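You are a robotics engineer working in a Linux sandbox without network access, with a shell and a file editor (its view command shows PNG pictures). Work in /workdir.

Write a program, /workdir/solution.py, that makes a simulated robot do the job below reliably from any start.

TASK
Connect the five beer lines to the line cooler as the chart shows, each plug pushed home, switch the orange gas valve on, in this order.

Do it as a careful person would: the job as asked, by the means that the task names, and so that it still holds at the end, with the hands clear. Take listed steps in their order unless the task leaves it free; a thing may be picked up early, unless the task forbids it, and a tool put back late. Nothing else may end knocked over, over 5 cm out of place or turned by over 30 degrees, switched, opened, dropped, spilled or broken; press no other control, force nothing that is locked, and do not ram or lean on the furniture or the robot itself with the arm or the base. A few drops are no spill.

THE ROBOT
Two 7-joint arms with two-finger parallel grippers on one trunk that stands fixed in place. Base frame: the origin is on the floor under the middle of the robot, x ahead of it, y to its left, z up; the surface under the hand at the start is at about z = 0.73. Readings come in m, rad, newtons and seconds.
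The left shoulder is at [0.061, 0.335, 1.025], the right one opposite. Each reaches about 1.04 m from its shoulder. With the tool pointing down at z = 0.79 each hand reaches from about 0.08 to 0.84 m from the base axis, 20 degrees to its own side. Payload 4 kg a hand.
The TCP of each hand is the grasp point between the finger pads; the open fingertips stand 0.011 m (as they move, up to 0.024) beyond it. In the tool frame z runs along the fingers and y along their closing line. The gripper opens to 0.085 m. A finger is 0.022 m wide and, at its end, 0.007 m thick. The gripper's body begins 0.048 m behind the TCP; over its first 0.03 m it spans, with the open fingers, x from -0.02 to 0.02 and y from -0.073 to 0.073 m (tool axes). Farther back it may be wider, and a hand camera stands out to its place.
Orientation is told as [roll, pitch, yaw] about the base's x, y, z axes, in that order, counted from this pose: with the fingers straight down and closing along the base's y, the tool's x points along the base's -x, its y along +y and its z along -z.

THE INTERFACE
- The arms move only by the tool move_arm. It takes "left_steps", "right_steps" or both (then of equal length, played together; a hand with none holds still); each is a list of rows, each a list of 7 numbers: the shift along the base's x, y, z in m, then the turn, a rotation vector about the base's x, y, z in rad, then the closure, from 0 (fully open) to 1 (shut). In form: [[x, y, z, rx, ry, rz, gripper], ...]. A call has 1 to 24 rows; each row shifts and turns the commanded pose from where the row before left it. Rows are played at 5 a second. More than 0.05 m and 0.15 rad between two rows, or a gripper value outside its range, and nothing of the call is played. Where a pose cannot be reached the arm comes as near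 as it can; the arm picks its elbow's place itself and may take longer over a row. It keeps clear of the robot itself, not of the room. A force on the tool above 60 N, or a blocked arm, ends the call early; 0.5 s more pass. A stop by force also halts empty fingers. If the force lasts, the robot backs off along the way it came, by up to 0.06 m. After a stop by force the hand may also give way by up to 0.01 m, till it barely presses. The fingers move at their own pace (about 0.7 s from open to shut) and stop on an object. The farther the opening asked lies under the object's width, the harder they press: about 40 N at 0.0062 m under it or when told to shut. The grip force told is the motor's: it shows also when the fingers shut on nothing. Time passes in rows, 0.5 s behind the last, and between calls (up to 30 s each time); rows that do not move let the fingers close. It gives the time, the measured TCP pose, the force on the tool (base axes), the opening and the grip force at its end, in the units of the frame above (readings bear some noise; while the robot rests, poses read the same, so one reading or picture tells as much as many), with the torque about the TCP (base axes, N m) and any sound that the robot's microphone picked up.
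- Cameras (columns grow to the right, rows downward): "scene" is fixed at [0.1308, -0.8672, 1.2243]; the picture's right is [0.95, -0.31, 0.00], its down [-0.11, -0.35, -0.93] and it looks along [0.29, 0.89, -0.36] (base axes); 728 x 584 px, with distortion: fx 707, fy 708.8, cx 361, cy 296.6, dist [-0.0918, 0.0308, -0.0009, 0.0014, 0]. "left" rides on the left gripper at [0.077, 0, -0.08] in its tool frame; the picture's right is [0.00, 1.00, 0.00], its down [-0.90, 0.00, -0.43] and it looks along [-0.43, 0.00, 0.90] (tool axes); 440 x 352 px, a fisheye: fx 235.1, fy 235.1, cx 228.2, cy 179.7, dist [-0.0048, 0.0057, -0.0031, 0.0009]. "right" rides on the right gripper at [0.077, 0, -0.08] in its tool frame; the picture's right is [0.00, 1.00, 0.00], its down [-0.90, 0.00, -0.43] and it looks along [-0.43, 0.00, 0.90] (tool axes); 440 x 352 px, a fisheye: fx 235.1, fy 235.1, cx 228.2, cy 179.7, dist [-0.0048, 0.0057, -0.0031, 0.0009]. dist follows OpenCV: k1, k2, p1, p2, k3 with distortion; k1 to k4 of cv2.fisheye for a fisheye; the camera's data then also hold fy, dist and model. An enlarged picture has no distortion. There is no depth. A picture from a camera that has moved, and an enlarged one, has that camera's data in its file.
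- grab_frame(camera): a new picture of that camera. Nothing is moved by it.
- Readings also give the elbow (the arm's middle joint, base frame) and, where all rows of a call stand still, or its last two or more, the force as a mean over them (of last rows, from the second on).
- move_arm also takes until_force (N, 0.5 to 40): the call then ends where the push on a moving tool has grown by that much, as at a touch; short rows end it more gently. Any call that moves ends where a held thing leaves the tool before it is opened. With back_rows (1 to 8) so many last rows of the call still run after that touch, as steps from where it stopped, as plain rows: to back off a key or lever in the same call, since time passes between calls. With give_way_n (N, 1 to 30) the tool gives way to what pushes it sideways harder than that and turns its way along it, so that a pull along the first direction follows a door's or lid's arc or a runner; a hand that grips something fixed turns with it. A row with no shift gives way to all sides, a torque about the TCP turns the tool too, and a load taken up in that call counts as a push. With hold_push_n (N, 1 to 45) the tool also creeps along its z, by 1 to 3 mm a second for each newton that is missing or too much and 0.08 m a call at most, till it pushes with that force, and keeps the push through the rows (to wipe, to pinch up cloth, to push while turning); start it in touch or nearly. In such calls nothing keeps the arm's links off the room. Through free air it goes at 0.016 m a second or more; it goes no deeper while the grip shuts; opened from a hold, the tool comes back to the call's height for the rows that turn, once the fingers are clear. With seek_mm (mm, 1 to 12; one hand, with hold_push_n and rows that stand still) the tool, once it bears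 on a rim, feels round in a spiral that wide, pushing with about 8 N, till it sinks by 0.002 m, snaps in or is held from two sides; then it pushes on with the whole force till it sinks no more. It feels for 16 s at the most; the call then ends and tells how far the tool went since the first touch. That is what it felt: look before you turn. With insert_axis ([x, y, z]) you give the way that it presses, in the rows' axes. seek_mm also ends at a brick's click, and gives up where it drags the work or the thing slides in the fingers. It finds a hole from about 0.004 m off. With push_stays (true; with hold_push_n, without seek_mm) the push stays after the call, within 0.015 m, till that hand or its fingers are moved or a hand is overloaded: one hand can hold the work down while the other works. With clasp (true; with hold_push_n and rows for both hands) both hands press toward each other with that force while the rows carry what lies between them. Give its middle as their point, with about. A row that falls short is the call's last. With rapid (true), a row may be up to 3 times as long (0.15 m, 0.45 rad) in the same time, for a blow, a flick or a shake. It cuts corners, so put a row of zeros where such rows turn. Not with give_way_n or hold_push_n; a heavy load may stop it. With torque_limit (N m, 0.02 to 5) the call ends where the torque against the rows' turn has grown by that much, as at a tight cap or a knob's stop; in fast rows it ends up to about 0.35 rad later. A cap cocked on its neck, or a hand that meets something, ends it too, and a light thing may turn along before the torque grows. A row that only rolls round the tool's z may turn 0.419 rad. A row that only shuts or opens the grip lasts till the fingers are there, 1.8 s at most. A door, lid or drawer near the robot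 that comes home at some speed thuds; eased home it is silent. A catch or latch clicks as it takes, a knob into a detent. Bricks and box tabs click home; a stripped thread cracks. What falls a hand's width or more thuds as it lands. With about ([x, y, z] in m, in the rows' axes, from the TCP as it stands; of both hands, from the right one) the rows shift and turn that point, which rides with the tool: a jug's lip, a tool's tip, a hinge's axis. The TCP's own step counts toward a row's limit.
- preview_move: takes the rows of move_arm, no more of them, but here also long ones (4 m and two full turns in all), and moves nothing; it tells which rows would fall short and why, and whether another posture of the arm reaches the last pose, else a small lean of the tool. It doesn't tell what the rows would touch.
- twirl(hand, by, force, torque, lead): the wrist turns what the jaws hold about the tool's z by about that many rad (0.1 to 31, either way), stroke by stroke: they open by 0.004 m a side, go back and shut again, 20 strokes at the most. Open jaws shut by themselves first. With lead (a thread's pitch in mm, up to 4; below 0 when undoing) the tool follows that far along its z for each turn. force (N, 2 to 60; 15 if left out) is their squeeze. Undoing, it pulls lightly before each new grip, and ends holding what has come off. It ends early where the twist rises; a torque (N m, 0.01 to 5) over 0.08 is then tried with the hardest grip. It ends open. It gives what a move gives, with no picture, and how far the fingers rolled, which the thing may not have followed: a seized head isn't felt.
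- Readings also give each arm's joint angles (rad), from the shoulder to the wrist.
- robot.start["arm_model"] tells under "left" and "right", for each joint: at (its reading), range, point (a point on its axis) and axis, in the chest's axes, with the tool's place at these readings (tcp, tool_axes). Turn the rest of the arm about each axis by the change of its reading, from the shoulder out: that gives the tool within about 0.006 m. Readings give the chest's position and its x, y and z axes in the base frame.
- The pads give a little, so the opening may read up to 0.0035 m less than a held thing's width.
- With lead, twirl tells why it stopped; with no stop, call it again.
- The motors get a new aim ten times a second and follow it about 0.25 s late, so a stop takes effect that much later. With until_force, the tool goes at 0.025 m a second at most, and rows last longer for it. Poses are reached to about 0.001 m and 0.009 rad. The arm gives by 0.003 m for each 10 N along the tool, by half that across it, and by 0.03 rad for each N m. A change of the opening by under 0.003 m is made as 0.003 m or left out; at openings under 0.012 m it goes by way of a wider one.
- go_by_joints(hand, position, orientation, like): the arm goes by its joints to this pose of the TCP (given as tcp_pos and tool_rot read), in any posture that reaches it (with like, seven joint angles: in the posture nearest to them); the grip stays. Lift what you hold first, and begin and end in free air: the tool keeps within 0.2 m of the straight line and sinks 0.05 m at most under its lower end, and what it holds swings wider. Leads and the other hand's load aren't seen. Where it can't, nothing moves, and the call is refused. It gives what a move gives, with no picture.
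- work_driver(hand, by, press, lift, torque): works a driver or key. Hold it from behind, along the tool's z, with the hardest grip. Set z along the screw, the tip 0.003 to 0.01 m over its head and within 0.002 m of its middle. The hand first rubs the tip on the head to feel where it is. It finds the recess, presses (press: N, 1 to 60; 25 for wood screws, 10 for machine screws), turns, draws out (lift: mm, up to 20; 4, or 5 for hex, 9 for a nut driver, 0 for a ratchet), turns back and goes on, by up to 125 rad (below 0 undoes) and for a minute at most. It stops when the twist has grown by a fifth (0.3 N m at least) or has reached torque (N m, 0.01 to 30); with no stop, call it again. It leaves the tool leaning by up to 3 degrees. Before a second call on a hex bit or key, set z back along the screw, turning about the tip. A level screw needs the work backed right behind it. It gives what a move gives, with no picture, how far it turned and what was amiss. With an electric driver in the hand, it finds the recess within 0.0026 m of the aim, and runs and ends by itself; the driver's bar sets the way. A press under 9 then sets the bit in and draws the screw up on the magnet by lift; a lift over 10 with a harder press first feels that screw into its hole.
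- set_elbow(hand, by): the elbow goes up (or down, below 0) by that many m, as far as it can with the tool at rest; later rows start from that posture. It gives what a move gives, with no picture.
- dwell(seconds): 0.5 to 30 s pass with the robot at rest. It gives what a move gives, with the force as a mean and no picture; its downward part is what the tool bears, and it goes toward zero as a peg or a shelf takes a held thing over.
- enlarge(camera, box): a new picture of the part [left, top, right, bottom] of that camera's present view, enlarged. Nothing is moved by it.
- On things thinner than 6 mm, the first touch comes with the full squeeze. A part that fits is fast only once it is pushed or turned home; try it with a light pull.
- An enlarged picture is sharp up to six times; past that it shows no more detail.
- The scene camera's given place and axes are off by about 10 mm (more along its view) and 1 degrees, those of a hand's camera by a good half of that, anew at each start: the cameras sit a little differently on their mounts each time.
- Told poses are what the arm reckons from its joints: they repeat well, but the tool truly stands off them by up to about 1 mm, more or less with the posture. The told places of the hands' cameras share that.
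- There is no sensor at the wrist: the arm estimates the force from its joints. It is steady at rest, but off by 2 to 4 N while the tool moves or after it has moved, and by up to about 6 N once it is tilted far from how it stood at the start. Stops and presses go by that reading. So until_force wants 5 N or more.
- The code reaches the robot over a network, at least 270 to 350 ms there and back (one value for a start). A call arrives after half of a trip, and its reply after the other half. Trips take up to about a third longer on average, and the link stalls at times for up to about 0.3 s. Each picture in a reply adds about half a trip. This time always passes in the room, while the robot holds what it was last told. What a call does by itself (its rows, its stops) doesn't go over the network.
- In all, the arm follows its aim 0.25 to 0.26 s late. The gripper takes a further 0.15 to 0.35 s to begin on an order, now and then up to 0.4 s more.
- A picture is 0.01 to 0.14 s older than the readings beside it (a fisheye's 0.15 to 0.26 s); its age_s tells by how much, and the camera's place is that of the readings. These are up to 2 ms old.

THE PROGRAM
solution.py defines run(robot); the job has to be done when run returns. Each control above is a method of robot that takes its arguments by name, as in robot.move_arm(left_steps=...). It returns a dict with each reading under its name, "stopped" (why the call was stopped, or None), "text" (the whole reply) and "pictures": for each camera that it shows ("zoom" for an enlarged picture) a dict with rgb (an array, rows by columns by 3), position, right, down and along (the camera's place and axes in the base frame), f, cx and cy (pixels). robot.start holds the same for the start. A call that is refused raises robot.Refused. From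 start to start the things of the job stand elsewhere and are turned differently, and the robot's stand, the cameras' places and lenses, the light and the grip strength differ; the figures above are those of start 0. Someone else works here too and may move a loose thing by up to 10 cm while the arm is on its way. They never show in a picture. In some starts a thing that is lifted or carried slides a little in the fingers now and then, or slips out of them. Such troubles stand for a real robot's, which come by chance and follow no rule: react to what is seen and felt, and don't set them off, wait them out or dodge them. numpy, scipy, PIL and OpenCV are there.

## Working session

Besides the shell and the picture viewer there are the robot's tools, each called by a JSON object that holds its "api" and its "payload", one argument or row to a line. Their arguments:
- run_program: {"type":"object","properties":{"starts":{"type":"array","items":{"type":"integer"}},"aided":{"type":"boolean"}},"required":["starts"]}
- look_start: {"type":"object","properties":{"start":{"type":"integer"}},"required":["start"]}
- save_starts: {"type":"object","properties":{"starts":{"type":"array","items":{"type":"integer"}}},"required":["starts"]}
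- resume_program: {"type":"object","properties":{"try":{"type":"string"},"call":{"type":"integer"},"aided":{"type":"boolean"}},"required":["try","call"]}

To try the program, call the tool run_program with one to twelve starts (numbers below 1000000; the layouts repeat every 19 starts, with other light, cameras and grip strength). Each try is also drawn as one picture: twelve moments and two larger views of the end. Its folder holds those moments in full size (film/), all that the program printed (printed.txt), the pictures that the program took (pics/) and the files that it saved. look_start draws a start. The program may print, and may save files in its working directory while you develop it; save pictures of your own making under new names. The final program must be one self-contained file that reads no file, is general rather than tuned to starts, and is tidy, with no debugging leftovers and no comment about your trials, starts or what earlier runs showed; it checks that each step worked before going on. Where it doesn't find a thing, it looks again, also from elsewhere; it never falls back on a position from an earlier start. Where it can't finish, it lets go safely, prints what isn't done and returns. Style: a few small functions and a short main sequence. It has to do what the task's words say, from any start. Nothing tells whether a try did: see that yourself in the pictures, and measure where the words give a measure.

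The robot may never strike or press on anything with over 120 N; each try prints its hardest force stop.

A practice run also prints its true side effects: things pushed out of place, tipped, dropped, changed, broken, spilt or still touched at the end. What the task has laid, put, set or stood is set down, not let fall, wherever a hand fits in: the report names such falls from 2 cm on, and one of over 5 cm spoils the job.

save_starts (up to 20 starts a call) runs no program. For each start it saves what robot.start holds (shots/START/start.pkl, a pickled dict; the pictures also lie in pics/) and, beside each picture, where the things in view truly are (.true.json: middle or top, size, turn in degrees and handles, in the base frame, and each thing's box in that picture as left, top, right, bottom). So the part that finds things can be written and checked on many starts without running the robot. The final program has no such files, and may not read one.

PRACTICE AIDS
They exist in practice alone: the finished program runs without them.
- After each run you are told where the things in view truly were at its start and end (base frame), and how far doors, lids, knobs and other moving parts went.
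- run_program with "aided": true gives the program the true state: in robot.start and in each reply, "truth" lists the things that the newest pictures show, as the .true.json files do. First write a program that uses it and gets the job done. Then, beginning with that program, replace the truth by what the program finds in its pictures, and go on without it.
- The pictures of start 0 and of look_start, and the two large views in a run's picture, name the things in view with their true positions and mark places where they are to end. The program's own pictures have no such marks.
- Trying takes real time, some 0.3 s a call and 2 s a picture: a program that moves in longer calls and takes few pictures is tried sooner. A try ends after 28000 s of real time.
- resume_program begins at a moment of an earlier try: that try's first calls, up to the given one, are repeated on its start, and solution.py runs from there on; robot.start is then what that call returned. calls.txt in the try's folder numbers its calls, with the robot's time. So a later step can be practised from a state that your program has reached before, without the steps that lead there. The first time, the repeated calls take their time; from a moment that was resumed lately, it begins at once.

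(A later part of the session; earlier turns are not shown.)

View /workdir/v/a.png

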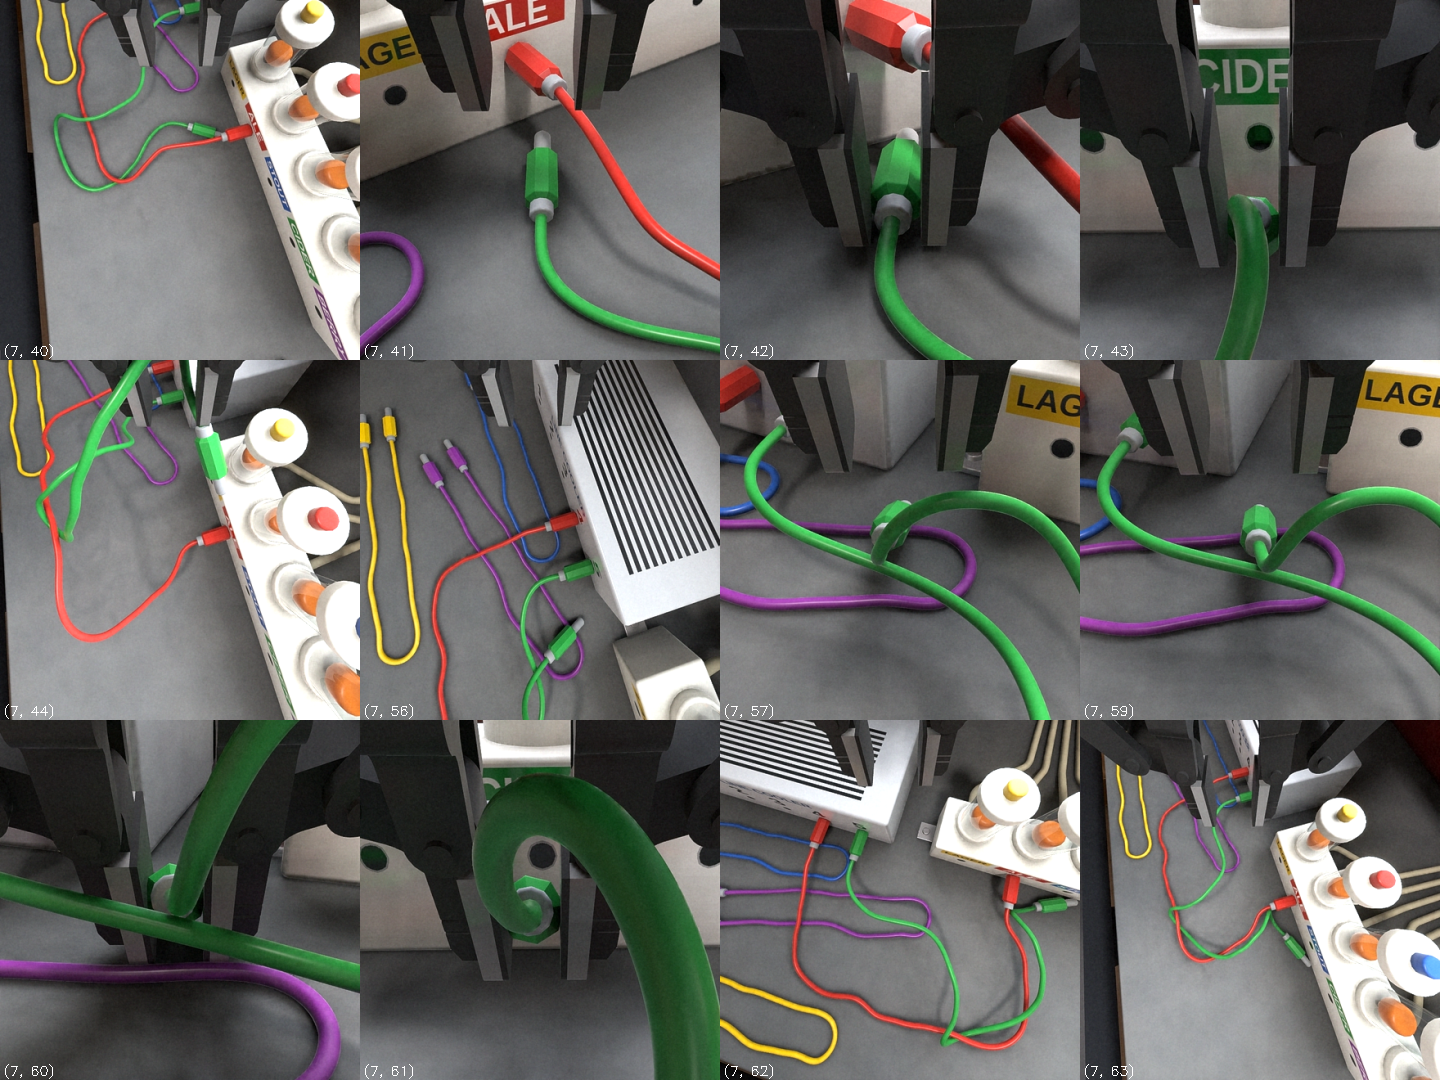

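```bash
cd /workdir/src; wc -l *.py; cat a_base.py b_cell.py
```

```text
  361 a_base.py
  285 b_cell.py
  113 c_plugs.py
  451 d_moves.py
   79 dev.py
   97 e_valve.py
   15 m_main.py
   26 m_resume.py
   14 m_survey.py
 1441 total
"""Connects the five beer lines as the chart shows, then switches the gas on.

The hand cameras find the sockets (which also calibrates them), read the chart
and find each plug; a plug is measured again in the hand before it is pushed home.
Lengths are in m, angles in rad, forces in N, places in the base frame.
"""
import functools
import itertools
from collections import namedtuple

import cv2
import numpy as np
from scipy import ndimage, optimize
from scipy.spatial.transform import Rotation

UP = np.array([0.0, 0.0, 1.0])
HUES = {"yellow": 49, "red": 3, "blue": 221, "green": 129, "purple": 293}
COLOURS = list(HUES)

# The things of the job. A plug is measured from the middle of its coloured body.
COUNTER_Z, SOCKET_HEIGHT, HOLE_RADIUS = 0.73, 0.040, 0.0042
COOLER_PITCH, RAIL_PITCH = 0.05, 0.06
PLUG_RADIUS, PLUG_FRONT, PLUG_TIP, PLUG_COLLAR = 0.0075, 0.015, 0.031, -0.021
LINE_RADIUS = 0.0025
BAR_LENGTH, BAR_PITCH = 0.117, 0.032
HANDLE_TOP, HANDLE_LENGTH, HANDLE_WIDTH, HANDLE_HEEL = 0.060, 0.068, 0.014, 0.011

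# The robot, in tool axes.
FINGERS_DOWN = np.diag([-1.0, 1.0, -1.0])
CAMERA_AT = np.array([0.077, 0.0, -0.08])
CAMERA_LOOKS = np.array([-0.431, 0.0, 0.902])
FINGERTIP, WRIST, FULL_GAP = 0.0237, 0.31, 0.085
LEAST_YAW = -2.0
NEAREST_WRIST, FARTHEST_WRIST = 0.25, 0.71
ELBOW_OUT = (-0.45, 0.65, -1.35, 1.95, 0.75, 1.15, 1.9)
TRAVEL_Z = 0.96

# Handling: the place of the pads along a plug, openings around it, and where it is carried and staged.
GRIP_AT, WIDE_GAP, NARROW_GAP = -0.003, 0.024, 0.019
CARRY_HEIGHT, LANE, STAGE, HOME_WITHIN = 0.055, 0.085, 0.041, 0.0018

Pose = namedtuple("Pose", "at axes")
Plug = namedtuple("Plug", "at axis")
Box = namedtuple("Box", "at axes half")


class CannotFinish(Exception):
    """The job has to be left undone."""


# ---------------------------------------------------------------- geometry

def unit(v):
    return v / np.linalg.norm(v, axis=-1, keepdims=True)


def heading(yaw, rise=0.0):
    return np.array([np.cos(yaw) * np.cos(rise), np.sin(yaw) * np.cos(rise), np.sin(rise)])


def yaw_of(v):
    return np.arctan2(v[1], v[0])


def level_axes(yaw):
    """Columns: ahead, left and up."""
    return np.column_stack([heading(yaw), heading(yaw + np.pi / 2), UP])


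def attitude(yaw, roll=0.0, lean=0.0, flipped=False):
    """Tool axes for fingers that lean ahead toward yaw and are rolled about that heading.

    The camera is behind the fingers, or ahead of them when flipped.
    """
    axes = Rotation.from_euler("ZXY", [yaw, roll, -lean]).as_matrix() @ FINGERS_DOWN
    return axes * (-1, -1, 1) if flipped else axes


def angles_of(axes):
    """The inverse of attitude, with the yaw within the wrist's range."""
    yaw, roll, pitch = Rotation.from_matrix(axes @ FINGERS_DOWN).as_euler("ZXY")
    return np.array([(yaw - LEAST_YAW) % (2 * np.pi) + LEAST_YAW, roll, -pitch])


def shifted(pose, by):
    return Pose(pose.at + by, pose.axes)


def at_height(pose, z):
    return shifted(pose, (z - pose.at[2]) * UP)


def between(start, end, step=0.04, turn=0.12):
    """Poses in even steps after start, up to end."""
    first, last = angles_of(start.axes), angles_of(end.axes)
    count = int(max(np.linalg.norm(end.at - start.at) / step, np.linalg.norm(last - first) / turn)) + 1
    return [Pose(start.at + k * (end.at - start.at), attitude(*(first + k * (last - first))))
            for k in np.arange(1, count + 1) / count]


def grid(middle, across, down, width, height, pixel):
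    """The points of a flat picture of that size."""
    u = np.arange(-round(width / pixel / 2), round(width / pixel / 2) + 1) * pixel
    v = np.arange(-round(height / pixel / 2), round(height / pixel / 2) + 1) * pixel
    return middle + u[None, :, None] * across + v[:, None, None] * down


def clearance(points, boxes):
    """Each point's distance to the nearest box; below zero inside one."""
    least = np.full(points.shape[:-1], 1.0)
    for box in boxes:
        out = np.abs((points - box.at) @ box.axes) - box.half
        least = np.minimum(least, np.linalg.norm(np.maximum(out, 0), axis=-1) + np.minimum(out.max(-1), 0))
    return least


def hand_outline(gap):
    """Points on the edges of the gripper and its cameras, in tool axes."""
    half = gap / 2
    finger = [(0.011, half + 0.007, FINGERTIP), (0.011, half + 0.012, 0.012), (0.011, half + 0.0135, -0.008),
              (0.0135, half + 0.031, -0.019), (0.0135, 0.067, -0.064), (0.0135, 0.067, -0.075)]
    knuckle = [(0.0195, half + 0.016, -0.011), (0.0195, 0.02, -0.08), (0.03, 0.03, -0.098),
               (0.034, 0.034, -0.3)]
    lamp = [(-0.06, 0.02, -0.083), (-0.06, 0.02, -0.12)]
    camera = [(0.06, 0.02, -0.068), (0.098, 0.02, -0.078), (0.098, 0.02, -0.11), (0.085, 0.046, -0.135)]
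    points = []
    for edge, sides in ((finger, (1, -1)), (knuckle, (1, -1)), (lamp, (1,)), (camera, (1,))):
        line = np.vstack([np.linspace(a, b, int(np.linalg.norm(np.subtract(a, b)) / 0.012) + 2)
                          for a, b in zip(edge, edge[1:])])
        points += [line * (x, y, 1) for x in sides for y in (1, -1)]
    return np.vstack(points)


# ---------------------------------------------------------------- pictures

class View:
    """A picture of a hand camera; mount is that camera's shift and turn off its told place."""

    def __init__(self, picture, tool_axes, mount):
        self.picture, self.tool_axes = picture, tool_axes
        self.rgb = white_balanced(picture["rgb"])
        self.focal = np.array([picture["f"], picture.get("fy", picture["f"])])
        self.middle = np.array([picture["cx"], picture["cy"]])
        self.remount(mount)

    def remount(self, mount):
        turn = Rotation.from_rotvec(self.tool_axes @ mount[3:]).as_matrix()
        self.origin = self.picture["position"] + self.tool_axes @ mount[:3]
        self.axes = turn @ np.column_stack([self.picture[k] for k in ("right", "down", "along")])

    def radius(self, angle):
        """How far out in the picture a ray at that angle to the lens's axis lies."""
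        if self.picture.get("model") != "fisheye":
            return np.tan(np.minimum(angle, 1.5))
        return angle * np.polyval([*self.picture["dist"][::-1], 1], np.minimum(angle, 1.5) ** 2)

    def project(self, points):
        seen = (points - self.origin) @ self.axes
        out = np.hypot(seen[..., 0], seen[..., 1]) + 1e-12
        return seen[..., :2] * (self.radius(np.arctan2(out, seen[..., 2])) / out)[..., None] * self.focal + self.middle

    def rays(self, pixels):
        flat = (np.asarray(pixels) - self.middle) / self.focal
        out = np.linalg.norm(flat, axis=-1, keepdims=True) + 1e-12
        table = np.linspace(0, 1.45, 2000)
        angle = np.interp(out, self.radius(table), table)
        return np.concatenate([flat / out * np.sin(angle), np.cos(angle)], -1) @ self.axes.T

    def on_plane(self, pixels, point, normal):
        rays = self.rays(pixels)
        return self.origin + rays * (((point - self.origin) @ normal) / (rays @ normal))[..., None]

    def warp(self, image, points):
        """What image, laid over this picture, shows at a grid of points."""
        pixels = self.project(points).astype(np.float32)
        return cv2.remap(image, pixels[..., 0], pixels[..., 1], cv2.INTER_LINEAR)

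    def plan(self, image, height):
        """The image as a map of the level plane at that height, and the map's points."""
        points = grid(np.r_[self.origin[:2], height], *np.eye(3)[:2], 0.72, 0.72, 0.001)
        return self.warp(image, points), points

    def grey(self):
        return self.rgb.mean(-1)

    def tint(self, hue, spread):
        """For each pixel, from 0 to 1, how surely it has that hue; a blurred edge is cut at about half."""
        red, green, blue = np.moveaxis(cv2.GaussianBlur(self.rgb, (0, 0), 0.5), -1, 0)
        a, b = red - (green + blue) / 2, (green - blue) * 0.866
        off = np.abs((np.degrees(np.arctan2(b, a)) - hue + 180) % 360 - 180)
        chroma = np.hypot(a, b) * np.clip((spread + 4 - off) / 8, 0, 1)
        strength = chroma / (np.maximum(np.maximum(red, green), blue) + 15)
        share = chroma / (cv2.dilate(chroma, np.ones((7, 7))) + 1)
        return np.clip(np.minimum((strength - 0.14) / 0.16, (share - 0.25) / 0.35), 0, 1).astype(np.float32)

    def tints(self):
        return {name: self.tint(hue, 16 if name in ("yellow", "red") else 26) for name, hue in HUES.items()}

    def others(self, colour):
        """For each pixel, how surely it shows a line of another colour."""
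        return np.max([tint for name, tint in self.tints.items() if name != colour], 0)


def white_balanced(rgb):
    """The picture without the colour cast that its greyish parts show."""
    pixels = rgb.reshape(-1, 3)[::7].astype(np.float32)
    most, least = pixels.max(1), pixels.min(1)
    greyish = pixels[(least > 0.65 * most) & (least > 25) & (most < 250)]
    cast = np.median(greyish / greyish.mean(1, keepdims=True), 0) if len(greyish) > 100 else np.ones(3)
    return (rgb / cast).astype(np.float32)


def blobs(mask, least):
    """The pixels (column, row) of each patch of the mask with at least that area."""
    labels, _ = ndimage.label(mask)
    found = []
    for number, (rows, columns) in enumerate(ndimage.find_objects(labels), 1):
        pixels = np.argwhere(labels[rows, columns] == number)[:, ::-1] + (columns.start, rows.start)
        if len(pixels) >= least:
            found.append(pixels)
    return found


def bar_of(points):
    """The two ends and the width of the bar that flat points fill."""
    middle = points.mean(0)
    spread, directions = np.linalg.eigh(np.cov(points.T))
    width, length = np.sqrt(12 * np.maximum(spread, 0))
    return middle + np.outer([-0.5, 0.5], directions[:, 1] * length), width


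def matches(plan, unseen, points, stencil, least):
    """Yields the place, yaw and score of each spot of a plan (1 px a mm) that fits the stencil, best first.

    The stencil lists strips: from and to along the thing, the distances to either side (mm), and a weight.
    What is unseen near the thing counts mostly for it and never against it.
    """
    places, weights = [], []
    for first, last, asides, weight in stencil:
        strip = list(itertools.product(range(first, last + 1, 2), {*asides, *(-v for v in asides)}))
        places += strip
        weights += [weight / len(strip)] * len(strip)
    filled = np.minimum(plan + 0.8 * np.minimum(unseen, cv2.dilate(plan, np.ones((11, 11)))), 1)
    layers, layer = np.stack([plan, filled]), np.greater(weights, 0).astype(int)
    thick = (cv2.blur(filled, (9, 9)) > 0.7) & (cv2.blur(plan, (41, 41)) < 0.75)
    seeds = np.argwhere(thick[50:-50, 50:-50]) + 50
    yaws = np.linspace(-np.pi, np.pi, 120, endpoint=False)
    offsets = [np.round(places @ level_axes(yaw)[1::-1, :2].T).astype(int) for yaw in yaws]
    scores = np.array([layers[layer, seeds[:, :1] + at[:, 0], seeds[:, 1:] + at[:, 1]] @ weights for at in offsets])
    while scores.size and scores.max() > least:
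        turn, seed = np.unravel_index(scores.argmax(), scores.shape)
        at = points[tuple(seeds[seed])]
        yield at, yaws[turn], scores.max()
        scores[:, (np.abs((points[tuple(seeds.T)] - at) @ level_axes(yaws[turn])) < (0.025, 0.0095, 1)).all(1)] = 0


# ---------------------------------------------------------------- the hands

class Hand:
    """One arm with its gripper and camera."""

    def __init__(self, robot, name):
        self.robot, self.name, self.reply = robot, name, robot.start
        self.shoulder = np.add(robot.start["chest position"], robot.start["arm_model"][name]["point"][1])
        self.aim, self.opening, self.mount = self.pose, FULL_GAP, np.zeros(6)

    @property
    def pose(self):
        turn = Rotation.from_euler("xyz", self.reply[self.name + "_tool_rot"]).as_matrix()
        return Pose(np.array(self.reply[self.name + "_tcp_pos"]), turn @ FINGERS_DOWN)

    @property
    def force(self):
        return np.array(self.reply[self.name + "_wrist_force"])

    @property
    def gap(self):
        return self.reply[self.name + "_finger_gap"]

    def eased(self, pose):
        """The pose, tilted as little as brings the wrist within the arm's range."""
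        way = self.shoulder - pose.at
        span, back = np.linalg.norm(way), -pose.axes[:, 2]
        limits = (span ** 2 + WRIST ** 2 - np.square([NEAREST_WRIST, FARTHEST_WRIST])) / (2 * span * WRIST)
        angle = np.arccos(back @ way / span)
        tilt = np.clip(angle, *np.arccos(np.clip(limits, -1, 1))) - angle
        return Pose(pose.at, Rotation.from_rotvec(unit(np.cross(way, back)) * tilt).as_matrix() @ pose.axes)

    def reaches(self, *poses):
        return all(NEAREST_WRIST <= np.linalg.norm(pose.at - WRIST * pose.axes[:, 2] - self.shoulder) <= FARTHEST_WRIST
                   for pose in poses)

    def play(self, poses, **options):
        """Steps the aim through the poses. False if the robot stopped on the way."""
        rows = []
        for pose in poses:
            step = np.r_[pose.at - self.aim.at, Rotation.from_matrix(pose.axes @ self.aim.axes.T).as_rotvec()]
            count = int(max(np.linalg.norm(step[:3]) / 0.048, np.linalg.norm(step[3:]) / 0.145)) + 1
            rows += [[float(v) for v in (*step / count, 1 - self.opening / FULL_GAP)]] * count
            self.aim = pose
        for first in range(0, len(rows), 24):
            self.reply = self.robot.move_arm(**{self.name + "_steps": rows[first:first + 24]}, **options)
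            if self.reply["stopped"] or "out of reach" in self.reply["text"]:
                self.aim = self.pose
            if self.reply["stopped"]:
                return False
        return True

    def move(self, *goals, guard=None, step=0.04, settle=False):
        """Goes by way of the goals; with guard, until the force has grown by that much. True on arrival.

        With settle it comes to rest in free air, and later steps count from where it then truly is.
        """
        poses = []
        for start, end in zip((self.aim,) + goals, goals):
            poses += [self.eased(pose) for pose in between(start, end, step)]
        done = self.play(poses + poses[-1:] * (2 * settle), **({"until_force": guard} if guard else {}))
        if settle:
            self.aim = self.pose
        return done and np.linalg.norm(self.pose.at - goals[-1].at) < 0.006

    def rearrange(self, pose):
        """Goes to a pose in free air and takes up a posture with the elbow up and out."""
        turn = Rotation.from_matrix(pose.axes @ FINGERS_DOWN).as_euler("xyz")
        try:
            self.reply = self.robot.go_by_joints(hand=self.name, position=pose.at.tolist(), orientation=turn.tolist(),
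                                                 like=list(ELBOW_OUT))
            self.aim = self.pose
< truncated lines 341-355 >
...0)), CAMERA_LOOKS])
        out = np.hypot(*seen[:2]) + 1e-9
        pixel = seen[:2] / out * np.arctan2(out, seen[2]) * lens["f"] + (lens["cx"], lens["cy"])
        frame = np.array(lens["rgb"].shape[1::-1])
        half = min(np.arctan2(size / 2, np.linalg.norm(seen)) * lens["f"], frame[1] / 2)
        pixel = np.clip(pixel, half, frame - half)
        box = [int(v) for v in (*(pixel - half), *(pixel + half))]
        return View(self.robot.enlarge(camera=self.name, box=box)["pictures"]["zoom"], pose.axes, self.mount)


def facing(target, axes, distance):
    """The pose with those axes in which the hand camera looks at the target from that distance."""
    return Pose(target - axes @ (CAMERA_AT + distance * CAMERA_LOOKS), axes)


def overhead(target, axes, height):
    """The pose with those axes in which the hand camera is that high over the target."""
    return Pose(target + height * UP - axes @ CAMERA_AT, axes)


# ---------------------------------------------------------------- the sockets

class Row:
    """Five sockets side by side in an upright face, counted from the left."""

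    def __init__(self, middle, yaw, pitch):
        self.middle, self.yaw, self.pitch = middle, yaw, pitch
        self.sightings = []

    @property
    def inward(self):
        return heading(self.yaw)

    @property
    def left(self):
        return heading(self.yaw + np.pi / 2)

    @property
    def holes(self):
        return self.middle + np.outer(2 - np.arange(5), self.left * self.pitch)

    def box(self, middle, half):
        """A box placed in the row's own axes: inward, left and up."""
        return Box(self.middle + level_axes(self.yaw) @ middle, level_axes(self.yaw), np.array(half))

    def signs(self, view, image, width):
        """What stands over each socket, seen from straight ahead."""
        return [view.warp(image, grid(hole + 0.0205 * UP, -self.left, -UP, width, 0.026, 0.0005))
                for hole in self.holes]


def dark_spots(view, size):
    """The pixels at the middles of dark, oval spots of about that size on a light ground."""
    grey = view.grey()
    ground = cv2.morphologyEx(grey, cv2.MORPH_CLOSE, np.ones((int(size) * 2 + 3,) * 2, np.uint8))
    dark = 1 - grey / np.maximum(ground, 1)
    spots = []
    for pixels in blobs((dark > 0.4) & (ground > 35), max(4, 0.12 * size ** 2)):
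        spread = np.linalg.eigvalsh(np.cov(pixels.T, bias=True)) + 1 / 12
        filled = len(pixels) / (4 * np.pi * np.sqrt(spread.prod()))
        if filled > 0.92 and spread[1] < 6 * spread[0] and 4 * np.sqrt(spread[1]) < 1.9 * size:
            spots.append(np.average(pixels, 0, dark[pixels[:, 1], pixels[:, 0]] - 0.35))
    return np.reshape(spots, (-1, 2))


def spot_row(view, pitch):
    """The row of sockets with that pitch, or None if the view doesn't show it."""
    spots = dark_spots(view, 2 * HOLE_RADIUS * view.focal[0] / 0.29)
    spots = spots[view.rays(spots)[:, 2] < -0.2]
    points = view.on_plane(spots, (COUNTER_Z + SOCKET_HEIGHT) * UP, UP)
    best, least = None, 0.009
    for a, b in itertools.combinations(points, 2):
        scale = 4 * pitch / np.linalg.norm(a - b)
        if abs(scale - 1) < 0.085 and abs(a[1] - b[1]) > abs(a[0] - b[0]):
            misses = [np.linalg.norm(points - (a + k * (b - a)), axis=1).min() for k in (0.25, 0.5, 0.75)]
            cost = np.minimum(misses, 0.005).sum() + 0.02 * abs(scale - 1)
            if cost < least:
                yaw = yaw_of(np.cross((a - b) * np.sign(a[1] - b[1]), UP))
                best, least = Row((a + b) / 2, yaw, pitch), cost
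    return best


def sight_holes(view, row):
    """The numbers and the pixels of the row's holes that the view shows."""
    spots = dark_spots(view, 2 * HOLE_RADIUS * view.focal[0] / np.linalg.norm(row.middle - view.origin))
    offsets = view.on_plane(spots, row.middle, row.inward)[:, None] - row.holes
    best, most = (np.zeros(0, int), np.zeros((0, 2))), 2.0
    for offset in offsets[np.linalg.norm(offsets, axis=-1) < 0.024]:
        spot, number = np.nonzero(np.linalg.norm(offsets - offset, axis=-1) < 0.009)
        votes = len(set(number)) - np.linalg.norm(offset) / 0.015
        if len(number) >= 3 and votes + 1 > most:
            best, most = (number, spots[spot]), votes + 1
    return best


def adjust(rows, hands):
    """Fits the rows' places and the cameras' mounts to all sightings of the holes."""
    def misses(values):
        for hand, mount in zip(hands, values[:12].reshape(2, 6)):
            hand.mount = mount.copy()
        found = [values[:12] / np.tile([0.02] * 3 + [0.03] * 3, 2)]
        for row, place, guess in zip(rows, values[12:].reshape(-1, 4), start[12:].reshape(-1, 4)):
            row.middle, row.yaw = place[:3].copy(), place[3]
            found.append((place - guess) / (0.1, 0.1, 0.02, 0.2))
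            for hand, view, numbers, pixels in row.sightings:
                view.remount(hand.mount)
                found.append((view.project(row.holes[numbers]) - pixels).ravel())
        return np.concatenate(found)

    start = np.concatenate([hand.mount for hand in hands] + [[*row.middle, row.yaw] for row in rows])
    misses(optimize.least_squares(misses, start, loss="soft_l1", f_scale=0.7, x_scale=0.01).x)


class Cell:
    """What is known of the workplace: the hands, the two rows of sockets and what stands in the way."""

    def __init__(self, robot):
        self.left, self.right = self.hands = Hand(robot, "left"), Hand(robot, "right")
        self.cooler = self.rail = self.valve = None
        self.fixtures, self.filled, self.last_seen, self.misses = [], set(), {}, []

    @property
    def counter(self):
        return (self.cooler.middle[2] + self.rail.middle[2]) / 2 - SOCKET_HEIGHT

    @property
    def units(self):
        """The cooler, the rail and the fobs on it."""
        return [self.cooler.box((0.07, 0, 0), (0.07, 0.134, 0.06)), self.rail.box((0.03, 0, 0), (0.03, 0.154, 0.031)),
                self.rail.box((0.03, 0, 0), (0.022, 0.142, 0.148))]

    @property
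    def obstacles(self):
        plugs = [s.row.box((-0.018, (2 - s.number) * s.row.pitch, 0), (0.018, 0.008, 0.008)) for s in self.filled]
        return self.units + plugs + self.fixtures

    def room(self, poses, gap=0.025):
        """The least distance between a hand in these poses and the obstacles."""
        outline = hand_outline(gap)
        return clearance(np.array([pose.at + outline @ pose.axes.T for pose in poses]), self.obstacles).min()

    def travel(self, hand, goal):
        """Moves the empty hand to the goal, as high as it takes to clear everything. True on arrival."""
        for z in (self.counter + 0.075, self.counter + 0.14, TRAVEL_Z):
            way = [hand.aim, *(at_height(pose, max(z, pose.at[2])) for pose in (hand.aim, goal)), goal]
            crossing = [hand.eased(pose) for pose in between(way[1], way[2], 0.02)]
            if self.room(crossing, hand.opening) > min(0.015, self.room(way[1:3], hand.opening) - 0.001):
                break
        return hand.move(*way[1:], settle=True)


def find_row(hand, pitch, side):
    """Looks along the counter, from that side on, for the row with that pitch."""
    for y, yaw, x in ((0.18, 0, 0.35), (0.28, 0, 0.38), (0.08, 0, 0.38), (0.2, -0.15, 0.43), (0.36, 0, 0.33), (0, 0, 0.33)):
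        hand.move(Pose(np.array([x, side * y, TRAVEL_Z]), attitude(side * yaw, lean=0.42)), settle=True)
        ahead = hand.pose.at + hand.pose.axes @ (CAMERA_AT + CAMERA_LOOKS)
        row = spot_row(hand.look(ahead, 2.0), pitch) or spot_row(hand.look(), pitch)
        if row:
            return row
    raise CannotFinish("the sockets were not found")


def survey_row(cell, hand, row, wanted=4):
    """Sights the row's holes from several sides, which also calibrates the hand's camera."""
    angles = ((0, 0, 0.3), (0, 0.45, 0.4), (0.5, 0, 0.45), (0, 0, 0.75), (-0.5, 0, 0.45), (0, -0.45, 0.4),
              (0.3, 0.3, 0.6), (-0.3, -0.3, 0.6), (0.3, 0, 0.2), (-0.3, 0, 0.2))
    for yaw, roll, lean in angles:
        pose = facing(row.middle + 0.012 * UP, attitude(row.yaw + yaw, roll, lean), 0.23)
        if wanted and hand.reaches(pose) and cell.room([pose], FULL_GAP) > 0.02 and cell.travel(hand, pose):
            view = hand.look()
            numbers, pixels = sight_holes(view, row)
            if len(numbers):
                row.sightings.append((hand, view, numbers, pixels))
                adjust([cell.cooler, cell.rail], cell.hands)
                wanted -= 1
    if wanted > 1:
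        raise CannotFinish("the sockets could not be measured")


def resting(hand, side):
    """A pose high over the counter: on the hand's own side, or with side -1 toward the other's."""
    return Pose(hand.shoulder + (0.32, side * np.sign(hand.shoulder[1]) * 0.16, 0.0), attitude(0))


def survey(cell):
    left, right = cell.hands
    left.rearrange(resting(left, -1))
    right.rearrange(resting(right, -1))
    cell.cooler, cell.rail = find_row(left, COOLER_PITCH, 1), find_row(right, RAIL_PITCH, -1)
    survey_row(cell, right, cell.rail)
    cell.valve = find_valve(cell)
    cell.fixtures.append(Box(cell.valve.pivot + 0.023 * heading(cell.valve.yaw) - 0.03 * UP, level_axes(cell.valve.yaw),
                             np.array([0.036, 0.012, 0.031])))
    cell.travel(right, resting(right, 1))
    survey_row(cell, left, cell.rail)
    survey_row(cell, left, cell.cooler)


# ---------------------------------------------------------------- the chart

class Socket(namedtuple("Socket", "row number colour")):
    @property
    def hole(self):
        return self.row.holes[self.number]

    def plug(self, short=0.0):
        """A plug in line with this socket and that far short of home."""
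        return Plug(self.hole - (PLUG_FRONT + short) * self.row.inward, self.row.inward)


def chart_point(along, row):
    """Flat chart coordinates: along the bars from their middle, and down from the top bar."""
    return np.stack(np.broadcast_arrays(along, np.multiply(row, BAR_PITCH)), -1).astype(np.float32)


def through(homography, points):
    return cv2.perspectiveTransform(points.reshape(1, -1, 2), homography).reshape(points.shape)


def spot_chart(view):
    """The homography from the chart to the picture and the bars' colours from the top, or None."""
    tints = np.dstack([view.tints[name] for name in COLOURS])
    bars = []
    for layer in np.moveaxis(tints, -1, 0):
        for pixels in blobs(layer > 0.5, 50):
            ends, width = bar_of(pixels)
            length = np.linalg.norm(ends[1] - ends[0])
            if 5 * width < length < 25 * width and len(pixels) > 0.8 * length * width:
                rays = view.rays(ends)
                bars.append(ends if np.cross(rays[0], rays[1])[2] < 0 else ends[::-1])

    def shares(rows):
        u, v = np.round(through(homography, chart_point(np.linspace(-0.45, 0.45, 15) * BAR_LENGTH, rows[:, None]))).T
        return tints[v.clip(0, len(tints) - 1).astype(int), u.clip(0, tints.shape[1] - 1).astype(int)].mean(0)

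    best, most = None, 3.3
    for upper, lower in itertools.permutations(bars, 2):
        if view.rays(upper)[:, 2].sum() < view.rays(lower)[:, 2].sum():
            continue
        for first, second in itertools.combinations(range(5), 2):
            corners = chart_point(np.array([-0.5, 0.5, -0.5, 0.5]) * BAR_LENGTH, [first, first, second, second])
            homography = cv2.getPerspectiveTransform(corners, np.vstack([upper, lower]).astype(np.float32))
            on_bars = shares(np.arange(5.0))
            rows, colours = optimize.linear_sum_assignment(-on_bars)
            score = on_bars[rows, colours].sum() - shares(np.arange(4) + 0.5).sum() + 0.1 * (second - first)
            if score > most and on_bars[rows, colours].min() > 0.4:
                best, most = (homography, [COLOURS[k] for k in colours]), score
    return best


def chart_box(view, homography):
    """The chart as an obstacle, placed by the size of its bars in the view."""
    flat = chart_point(np.array([-0.5, 0.5, -0.5, 0.5]) * BAR_LENGTH, [0, 0, 4, 4])
    rays = view.rays(through(homography, flat)) @ view.axes
    _, turn, shift = cv2.solvePnP(np.c_[flat, np.zeros(4)], rays[:, :2] / rays[:, 2:], np.eye(3), None,
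                                  flags=cv2.SOLVEPNP_IPPE)
    axes = view.axes @ cv2.Rodrigues(turn)[0]
    middle = view.origin + view.axes @ shift.ravel() + axes @ (-0.013, 0.045, 0.04)
    return Box(middle, axes, np.array([0.148, 0.125, 0.046]))


def match_numerals(cell, view, homography):
    """For each bar, the cooler port under the numeral that stands beside the bar; None if unclear."""
    signs = np.median([cell.cooler.signs(seen, seen.grey(), 0.02) for _, seen, _, _ in cell.cooler.sightings], 0)
    likeness = np.zeros((5, 5))
    for bar in range(5):
        for pixel in (0.00058, 0.00063, 0.00068):
            flat = grid(chart_point(0.705 * BAR_LENGTH, bar), np.array([1, 0]), np.array([0, 1]), 0.04, 0.046, pixel)
            pixels = through(homography, flat.astype(np.float32))
            patch = cv2.remap(view.grey(), pixels[..., 0], pixels[..., 1], cv2.INTER_LINEAR)
            scores = [cv2.matchTemplate(patch, sign.astype(np.float32), cv2.TM_CCOEFF_NORMED).max() for sign in signs]
            likeness[bar] = np.maximum(likeness[bar], scores)
    ranked = sorted((likeness[range(5), ports].sum(), ports) for ports in itertools.permutations(range(5)))
    return ranked[-1][1] if ranked[-1][0] > max(3.0, ranked[-2][0] + 0.15) else None


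def outlet_numbers(rail):
    """For each colour, the fob outlet under the label of that colour."""
    shares = np.mean([[np.mean(rail.signs(view, view.tints[name], 0.05), (1, 2)) for name in COLOURS]
                      for _, view, _, _ in rail.sightings], 0)
    colours, numbers = optimize.linear_sum_assignment(-shares)
    if shares[colours, numbers].min() < 0.1:
        raise CannotFinish("the labels of the fob outlets could not be read")
    return dict(zip(COLOURS, numbers))


def read_chart(cell):
    """For each colour, its two sockets: the cooler port and the fob outlet."""
    hand, row, outlets = cell.left, cell.cooler, outlet_numbers(cell.rail)
    for side, yaw, back in ((0.2, 0.35, 0.13), (0.3, 0.1, 0.1), (0.1, 0.7, 0.1), (0, 0, 0.15), (-0.4, 0, 0.15)):
        pose = at_height(Pose(row.middle + side * row.left - back * row.inward, attitude(row.yaw + yaw, lean=0.6)), 1.0)
        cell.travel(hand, pose)
        view = hand.look()
        chart = spot_chart(view)
        if chart:
            view = hand.look(chart_box(view, chart[0]).at, 0.36)
            chart = spot_chart(view)
        ports = chart and match_numerals(cell, view, chart[0])
        if ports:
            cell.fixtures.append(chart_box(view, chart[0]))
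            return {colour: (Socket(row, port, colour), Socket(cell.rail, outlets[colour], colour))
                    for colour, port in zip(chart[1], ports)}
    raise CannotFinish("the chart could not be read")
```

```bash
cd /workdir/src; cat c_plugs.py
```

```text
# ---------------------------------------------------------------- seeing plugs

# Colour on a plug's body and line; none beside them, on its tip or on its collar.
PLUG_STENCIL = ((-12, 12, (0, 3, 5), 1.0), (-30, -24, (0, 1), 0.3), (-12, 12, (11,), -0.3), (-30, -20, (7,), -0.2),
                (19, 31, (0, 2, 5), -0.6), (-19, -17, (0, 2, 4), -0.2))


def hidden(cell, view, point):
    """Whether an obstacle stands between the camera and the point."""
    return clearance(np.linspace(point, view.origin, 150), cell.obstacles).min() < 0.001


def spot_plugs(cell, view, colour):
    """The loose plugs of that colour that the view shows, taken to lie on the counter."""
    (plan, points), (unseen, _) = (view.plan(image, cell.counter + PLUG_RADIUS)
                                   for image in (view.tints[colour], view.others(colour)))
    plugs = []
    for at, yaw, score in matches(plan, unseen, points, PLUG_STENCIL, 0.85):
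        if not hidden(cell, view, at):
            plug, misfit = fit_plug([view], colour, Plug(at, heading(yaw)), np.eye(3), (0.003, 0.003, 0, 0, 0, 0.1))
            DBG.append((colour, plug, score, misfit))
            if score - 2 * misfit > 0.78:
                plugs.append(plug)
    return plugs


DBG = []
def sketch(plug, origin, rays, blur, bleed):
    """How much of the plug's colour each ray would meet, and where it passes the plug: along it and aside."""
    slant = rays @ plug.axis
    sine = np.sqrt(1 - slant ** 2)
    offset = origin - plug.at
    aside = np.abs(np.cross(rays, plug.axis) @ offset) / sine
    along = (offset @ plug.axis - slant * (rays @ offset)) / sine ** 2
    parts = [(PLUG_FRONT, PLUG_TIP, 0.004, 0), (-PLUG_FRONT, PLUG_FRONT, 0.97 * PLUG_RADIUS, 1),
             (PLUG_COLLAR, -PLUG_FRONT, 0.005, 0), (PLUG_COLLAR - 0.01, PLUG_COLLAR, LINE_RADIUS, 1)]
    parts.sort(key=lambda part: -max(part[0] - offset @ plug.axis, offset @ plug.axis - part[1]))
    colour = np.zeros(len(rays))
    for first, last, radius, coloured in parts:
        chord = np.abs(slant) * np.sqrt(np.maximum(radius ** 2 - aside ** 2, 0))
        inside = np.minimum(radius - aside, np.minimum(along - first, last - along) * sine + chord)
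        colour += (coloured - colour) * np.clip(0.5 + (inside + (2 * coloured - 1) * bleed) / blur, 0, 1)
    return colour, along, aside


def fit_plug(views, colour, guess, axes, spread, strip=PLUG_RADIUS + 0.002):
    """The plug that best explains the views, and how ill it does so (0 to 1).

    It may differ from the guess by about spread: three shifts along the columns of axes, then three turns about them.
    Only what lies within strip of its axis counts.
    """
    def varied(values):
        change = values[:6] * spread
        return Plug(guess.at + axes @ change[:3], Rotation.from_rotvec(axes @ change[3:]).apply(guess.axis))

    def misses(values):
        found = [(sketch(varied(values), origin, rays, blur, 0.0002 * values[6])[0] - seen) * weights * 0.6
                 for origin, rays, seen, weights in samples]
        return np.concatenate([*found, values])

    images, values = [np.dstack([view.tints[colour], view.others(colour)]) for view in views], np.zeros(7)
    for blur in (0.005, 0.0025, 0.0012):
        plug, samples = varied(values), []
        for view, image in zip(views, images):
            across = unit(np.cross(plug.axis, plug.at - view.origin))
            points = grid(plug.at, across, unit(np.cross(plug.at - view.origin, across)), 0.028, 0.07, 0.0005)
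            own, other = np.moveaxis(view.warp(image, points), -1, 0)
            clear = 1 - cv2.dilate(other, np.ones((5, 5)))
            seen, share = (cv2.GaussianBlur(layer, (0, 0), blur / 0.002).ravel() for layer in (own * clear, clear))
            rays = unit(points.reshape(-1, 3) - view.origin)
            _, along, aside = sketch(plug, view.origin, rays, blur, 0)
            near = (aside < strip) & (along > PLUG_COLLAR - 0.004) & (along < PLUG_TIP + 0.003)
            samples.append((view.origin, rays[near], (seen / (share + 1e-3))[near], clear.ravel()[near]))
        result = optimize.least_squares(misses, values, max_nfev=25)
        values = result.x
    weights = np.concatenate([sample[3] for sample in samples])
    return varied(values), np.abs(result.fun[:-7]).sum() / 0.6 / weights.sum() if weights.mean() > 0.3 else 1.0


def sight_plugs(cell, view):
    """The loose plugs that the view shows, by colour; the cell remembers where they were."""
    plugs = {colour: spot_plugs(cell, view, colour) for colour in COLOURS}
    cell.last_seen.update({colour: np.mean([plug.at for plug in found], 0) for colour, found in plugs.items() if found})
    return plugs


def trace_line(cell, view, colour, plug):
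    """Places along the plug's line, 0.01 m apart, each pointing the way to the plug."""
    image = cv2.GaussianBlur(view.tints[colour] + 0.4 * view.others(colour), (0, 0), 1.2)
    at, yaw = np.r_[(plug.at + PLUG_COLLAR * plug.axis)[:2], cell.counter + LINE_RADIUS], yaw_of(-plug.axis)
    turns, places = np.linspace(-0.6, 0.6, 25), []
    while len(places) < 30:
        ahead = at + np.linspace(0.004, 0.02, 9)[:, None, None] * [heading(yaw + turn) for turn in turns]
        scores = view.warp(image, ahead).mean(0) - 0.5 * turns ** 2
        if scores.max() < 0.25:
            break
        yaw += turns[scores.argmax()]
        at = at + 0.01 * heading(yaw)
        places.append(Plug(at, -heading(yaw)))
    return places


def crowding(views, colour, points):
    """How surely something of that colour is at each point of a grid: some view shows it and none sees through it."""
    shown, free = [], []
    for view in views:
        ray = (points - view.origin) @ view.tool_axes
        past_fingers = ray[..., 2] * (CAMERA_AT[0] - 0.011) > -ray[..., 0] * (FINGERTIP - CAMERA_AT[2])
        shown.append(view.warp(view.tints[colour], points) * past_fingers)
        free.append(view.warp(1 - view.tints[colour], points) * past_fingers)
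    return np.minimum(np.max(shown, 0), 1 - np.max(free, 0))
```

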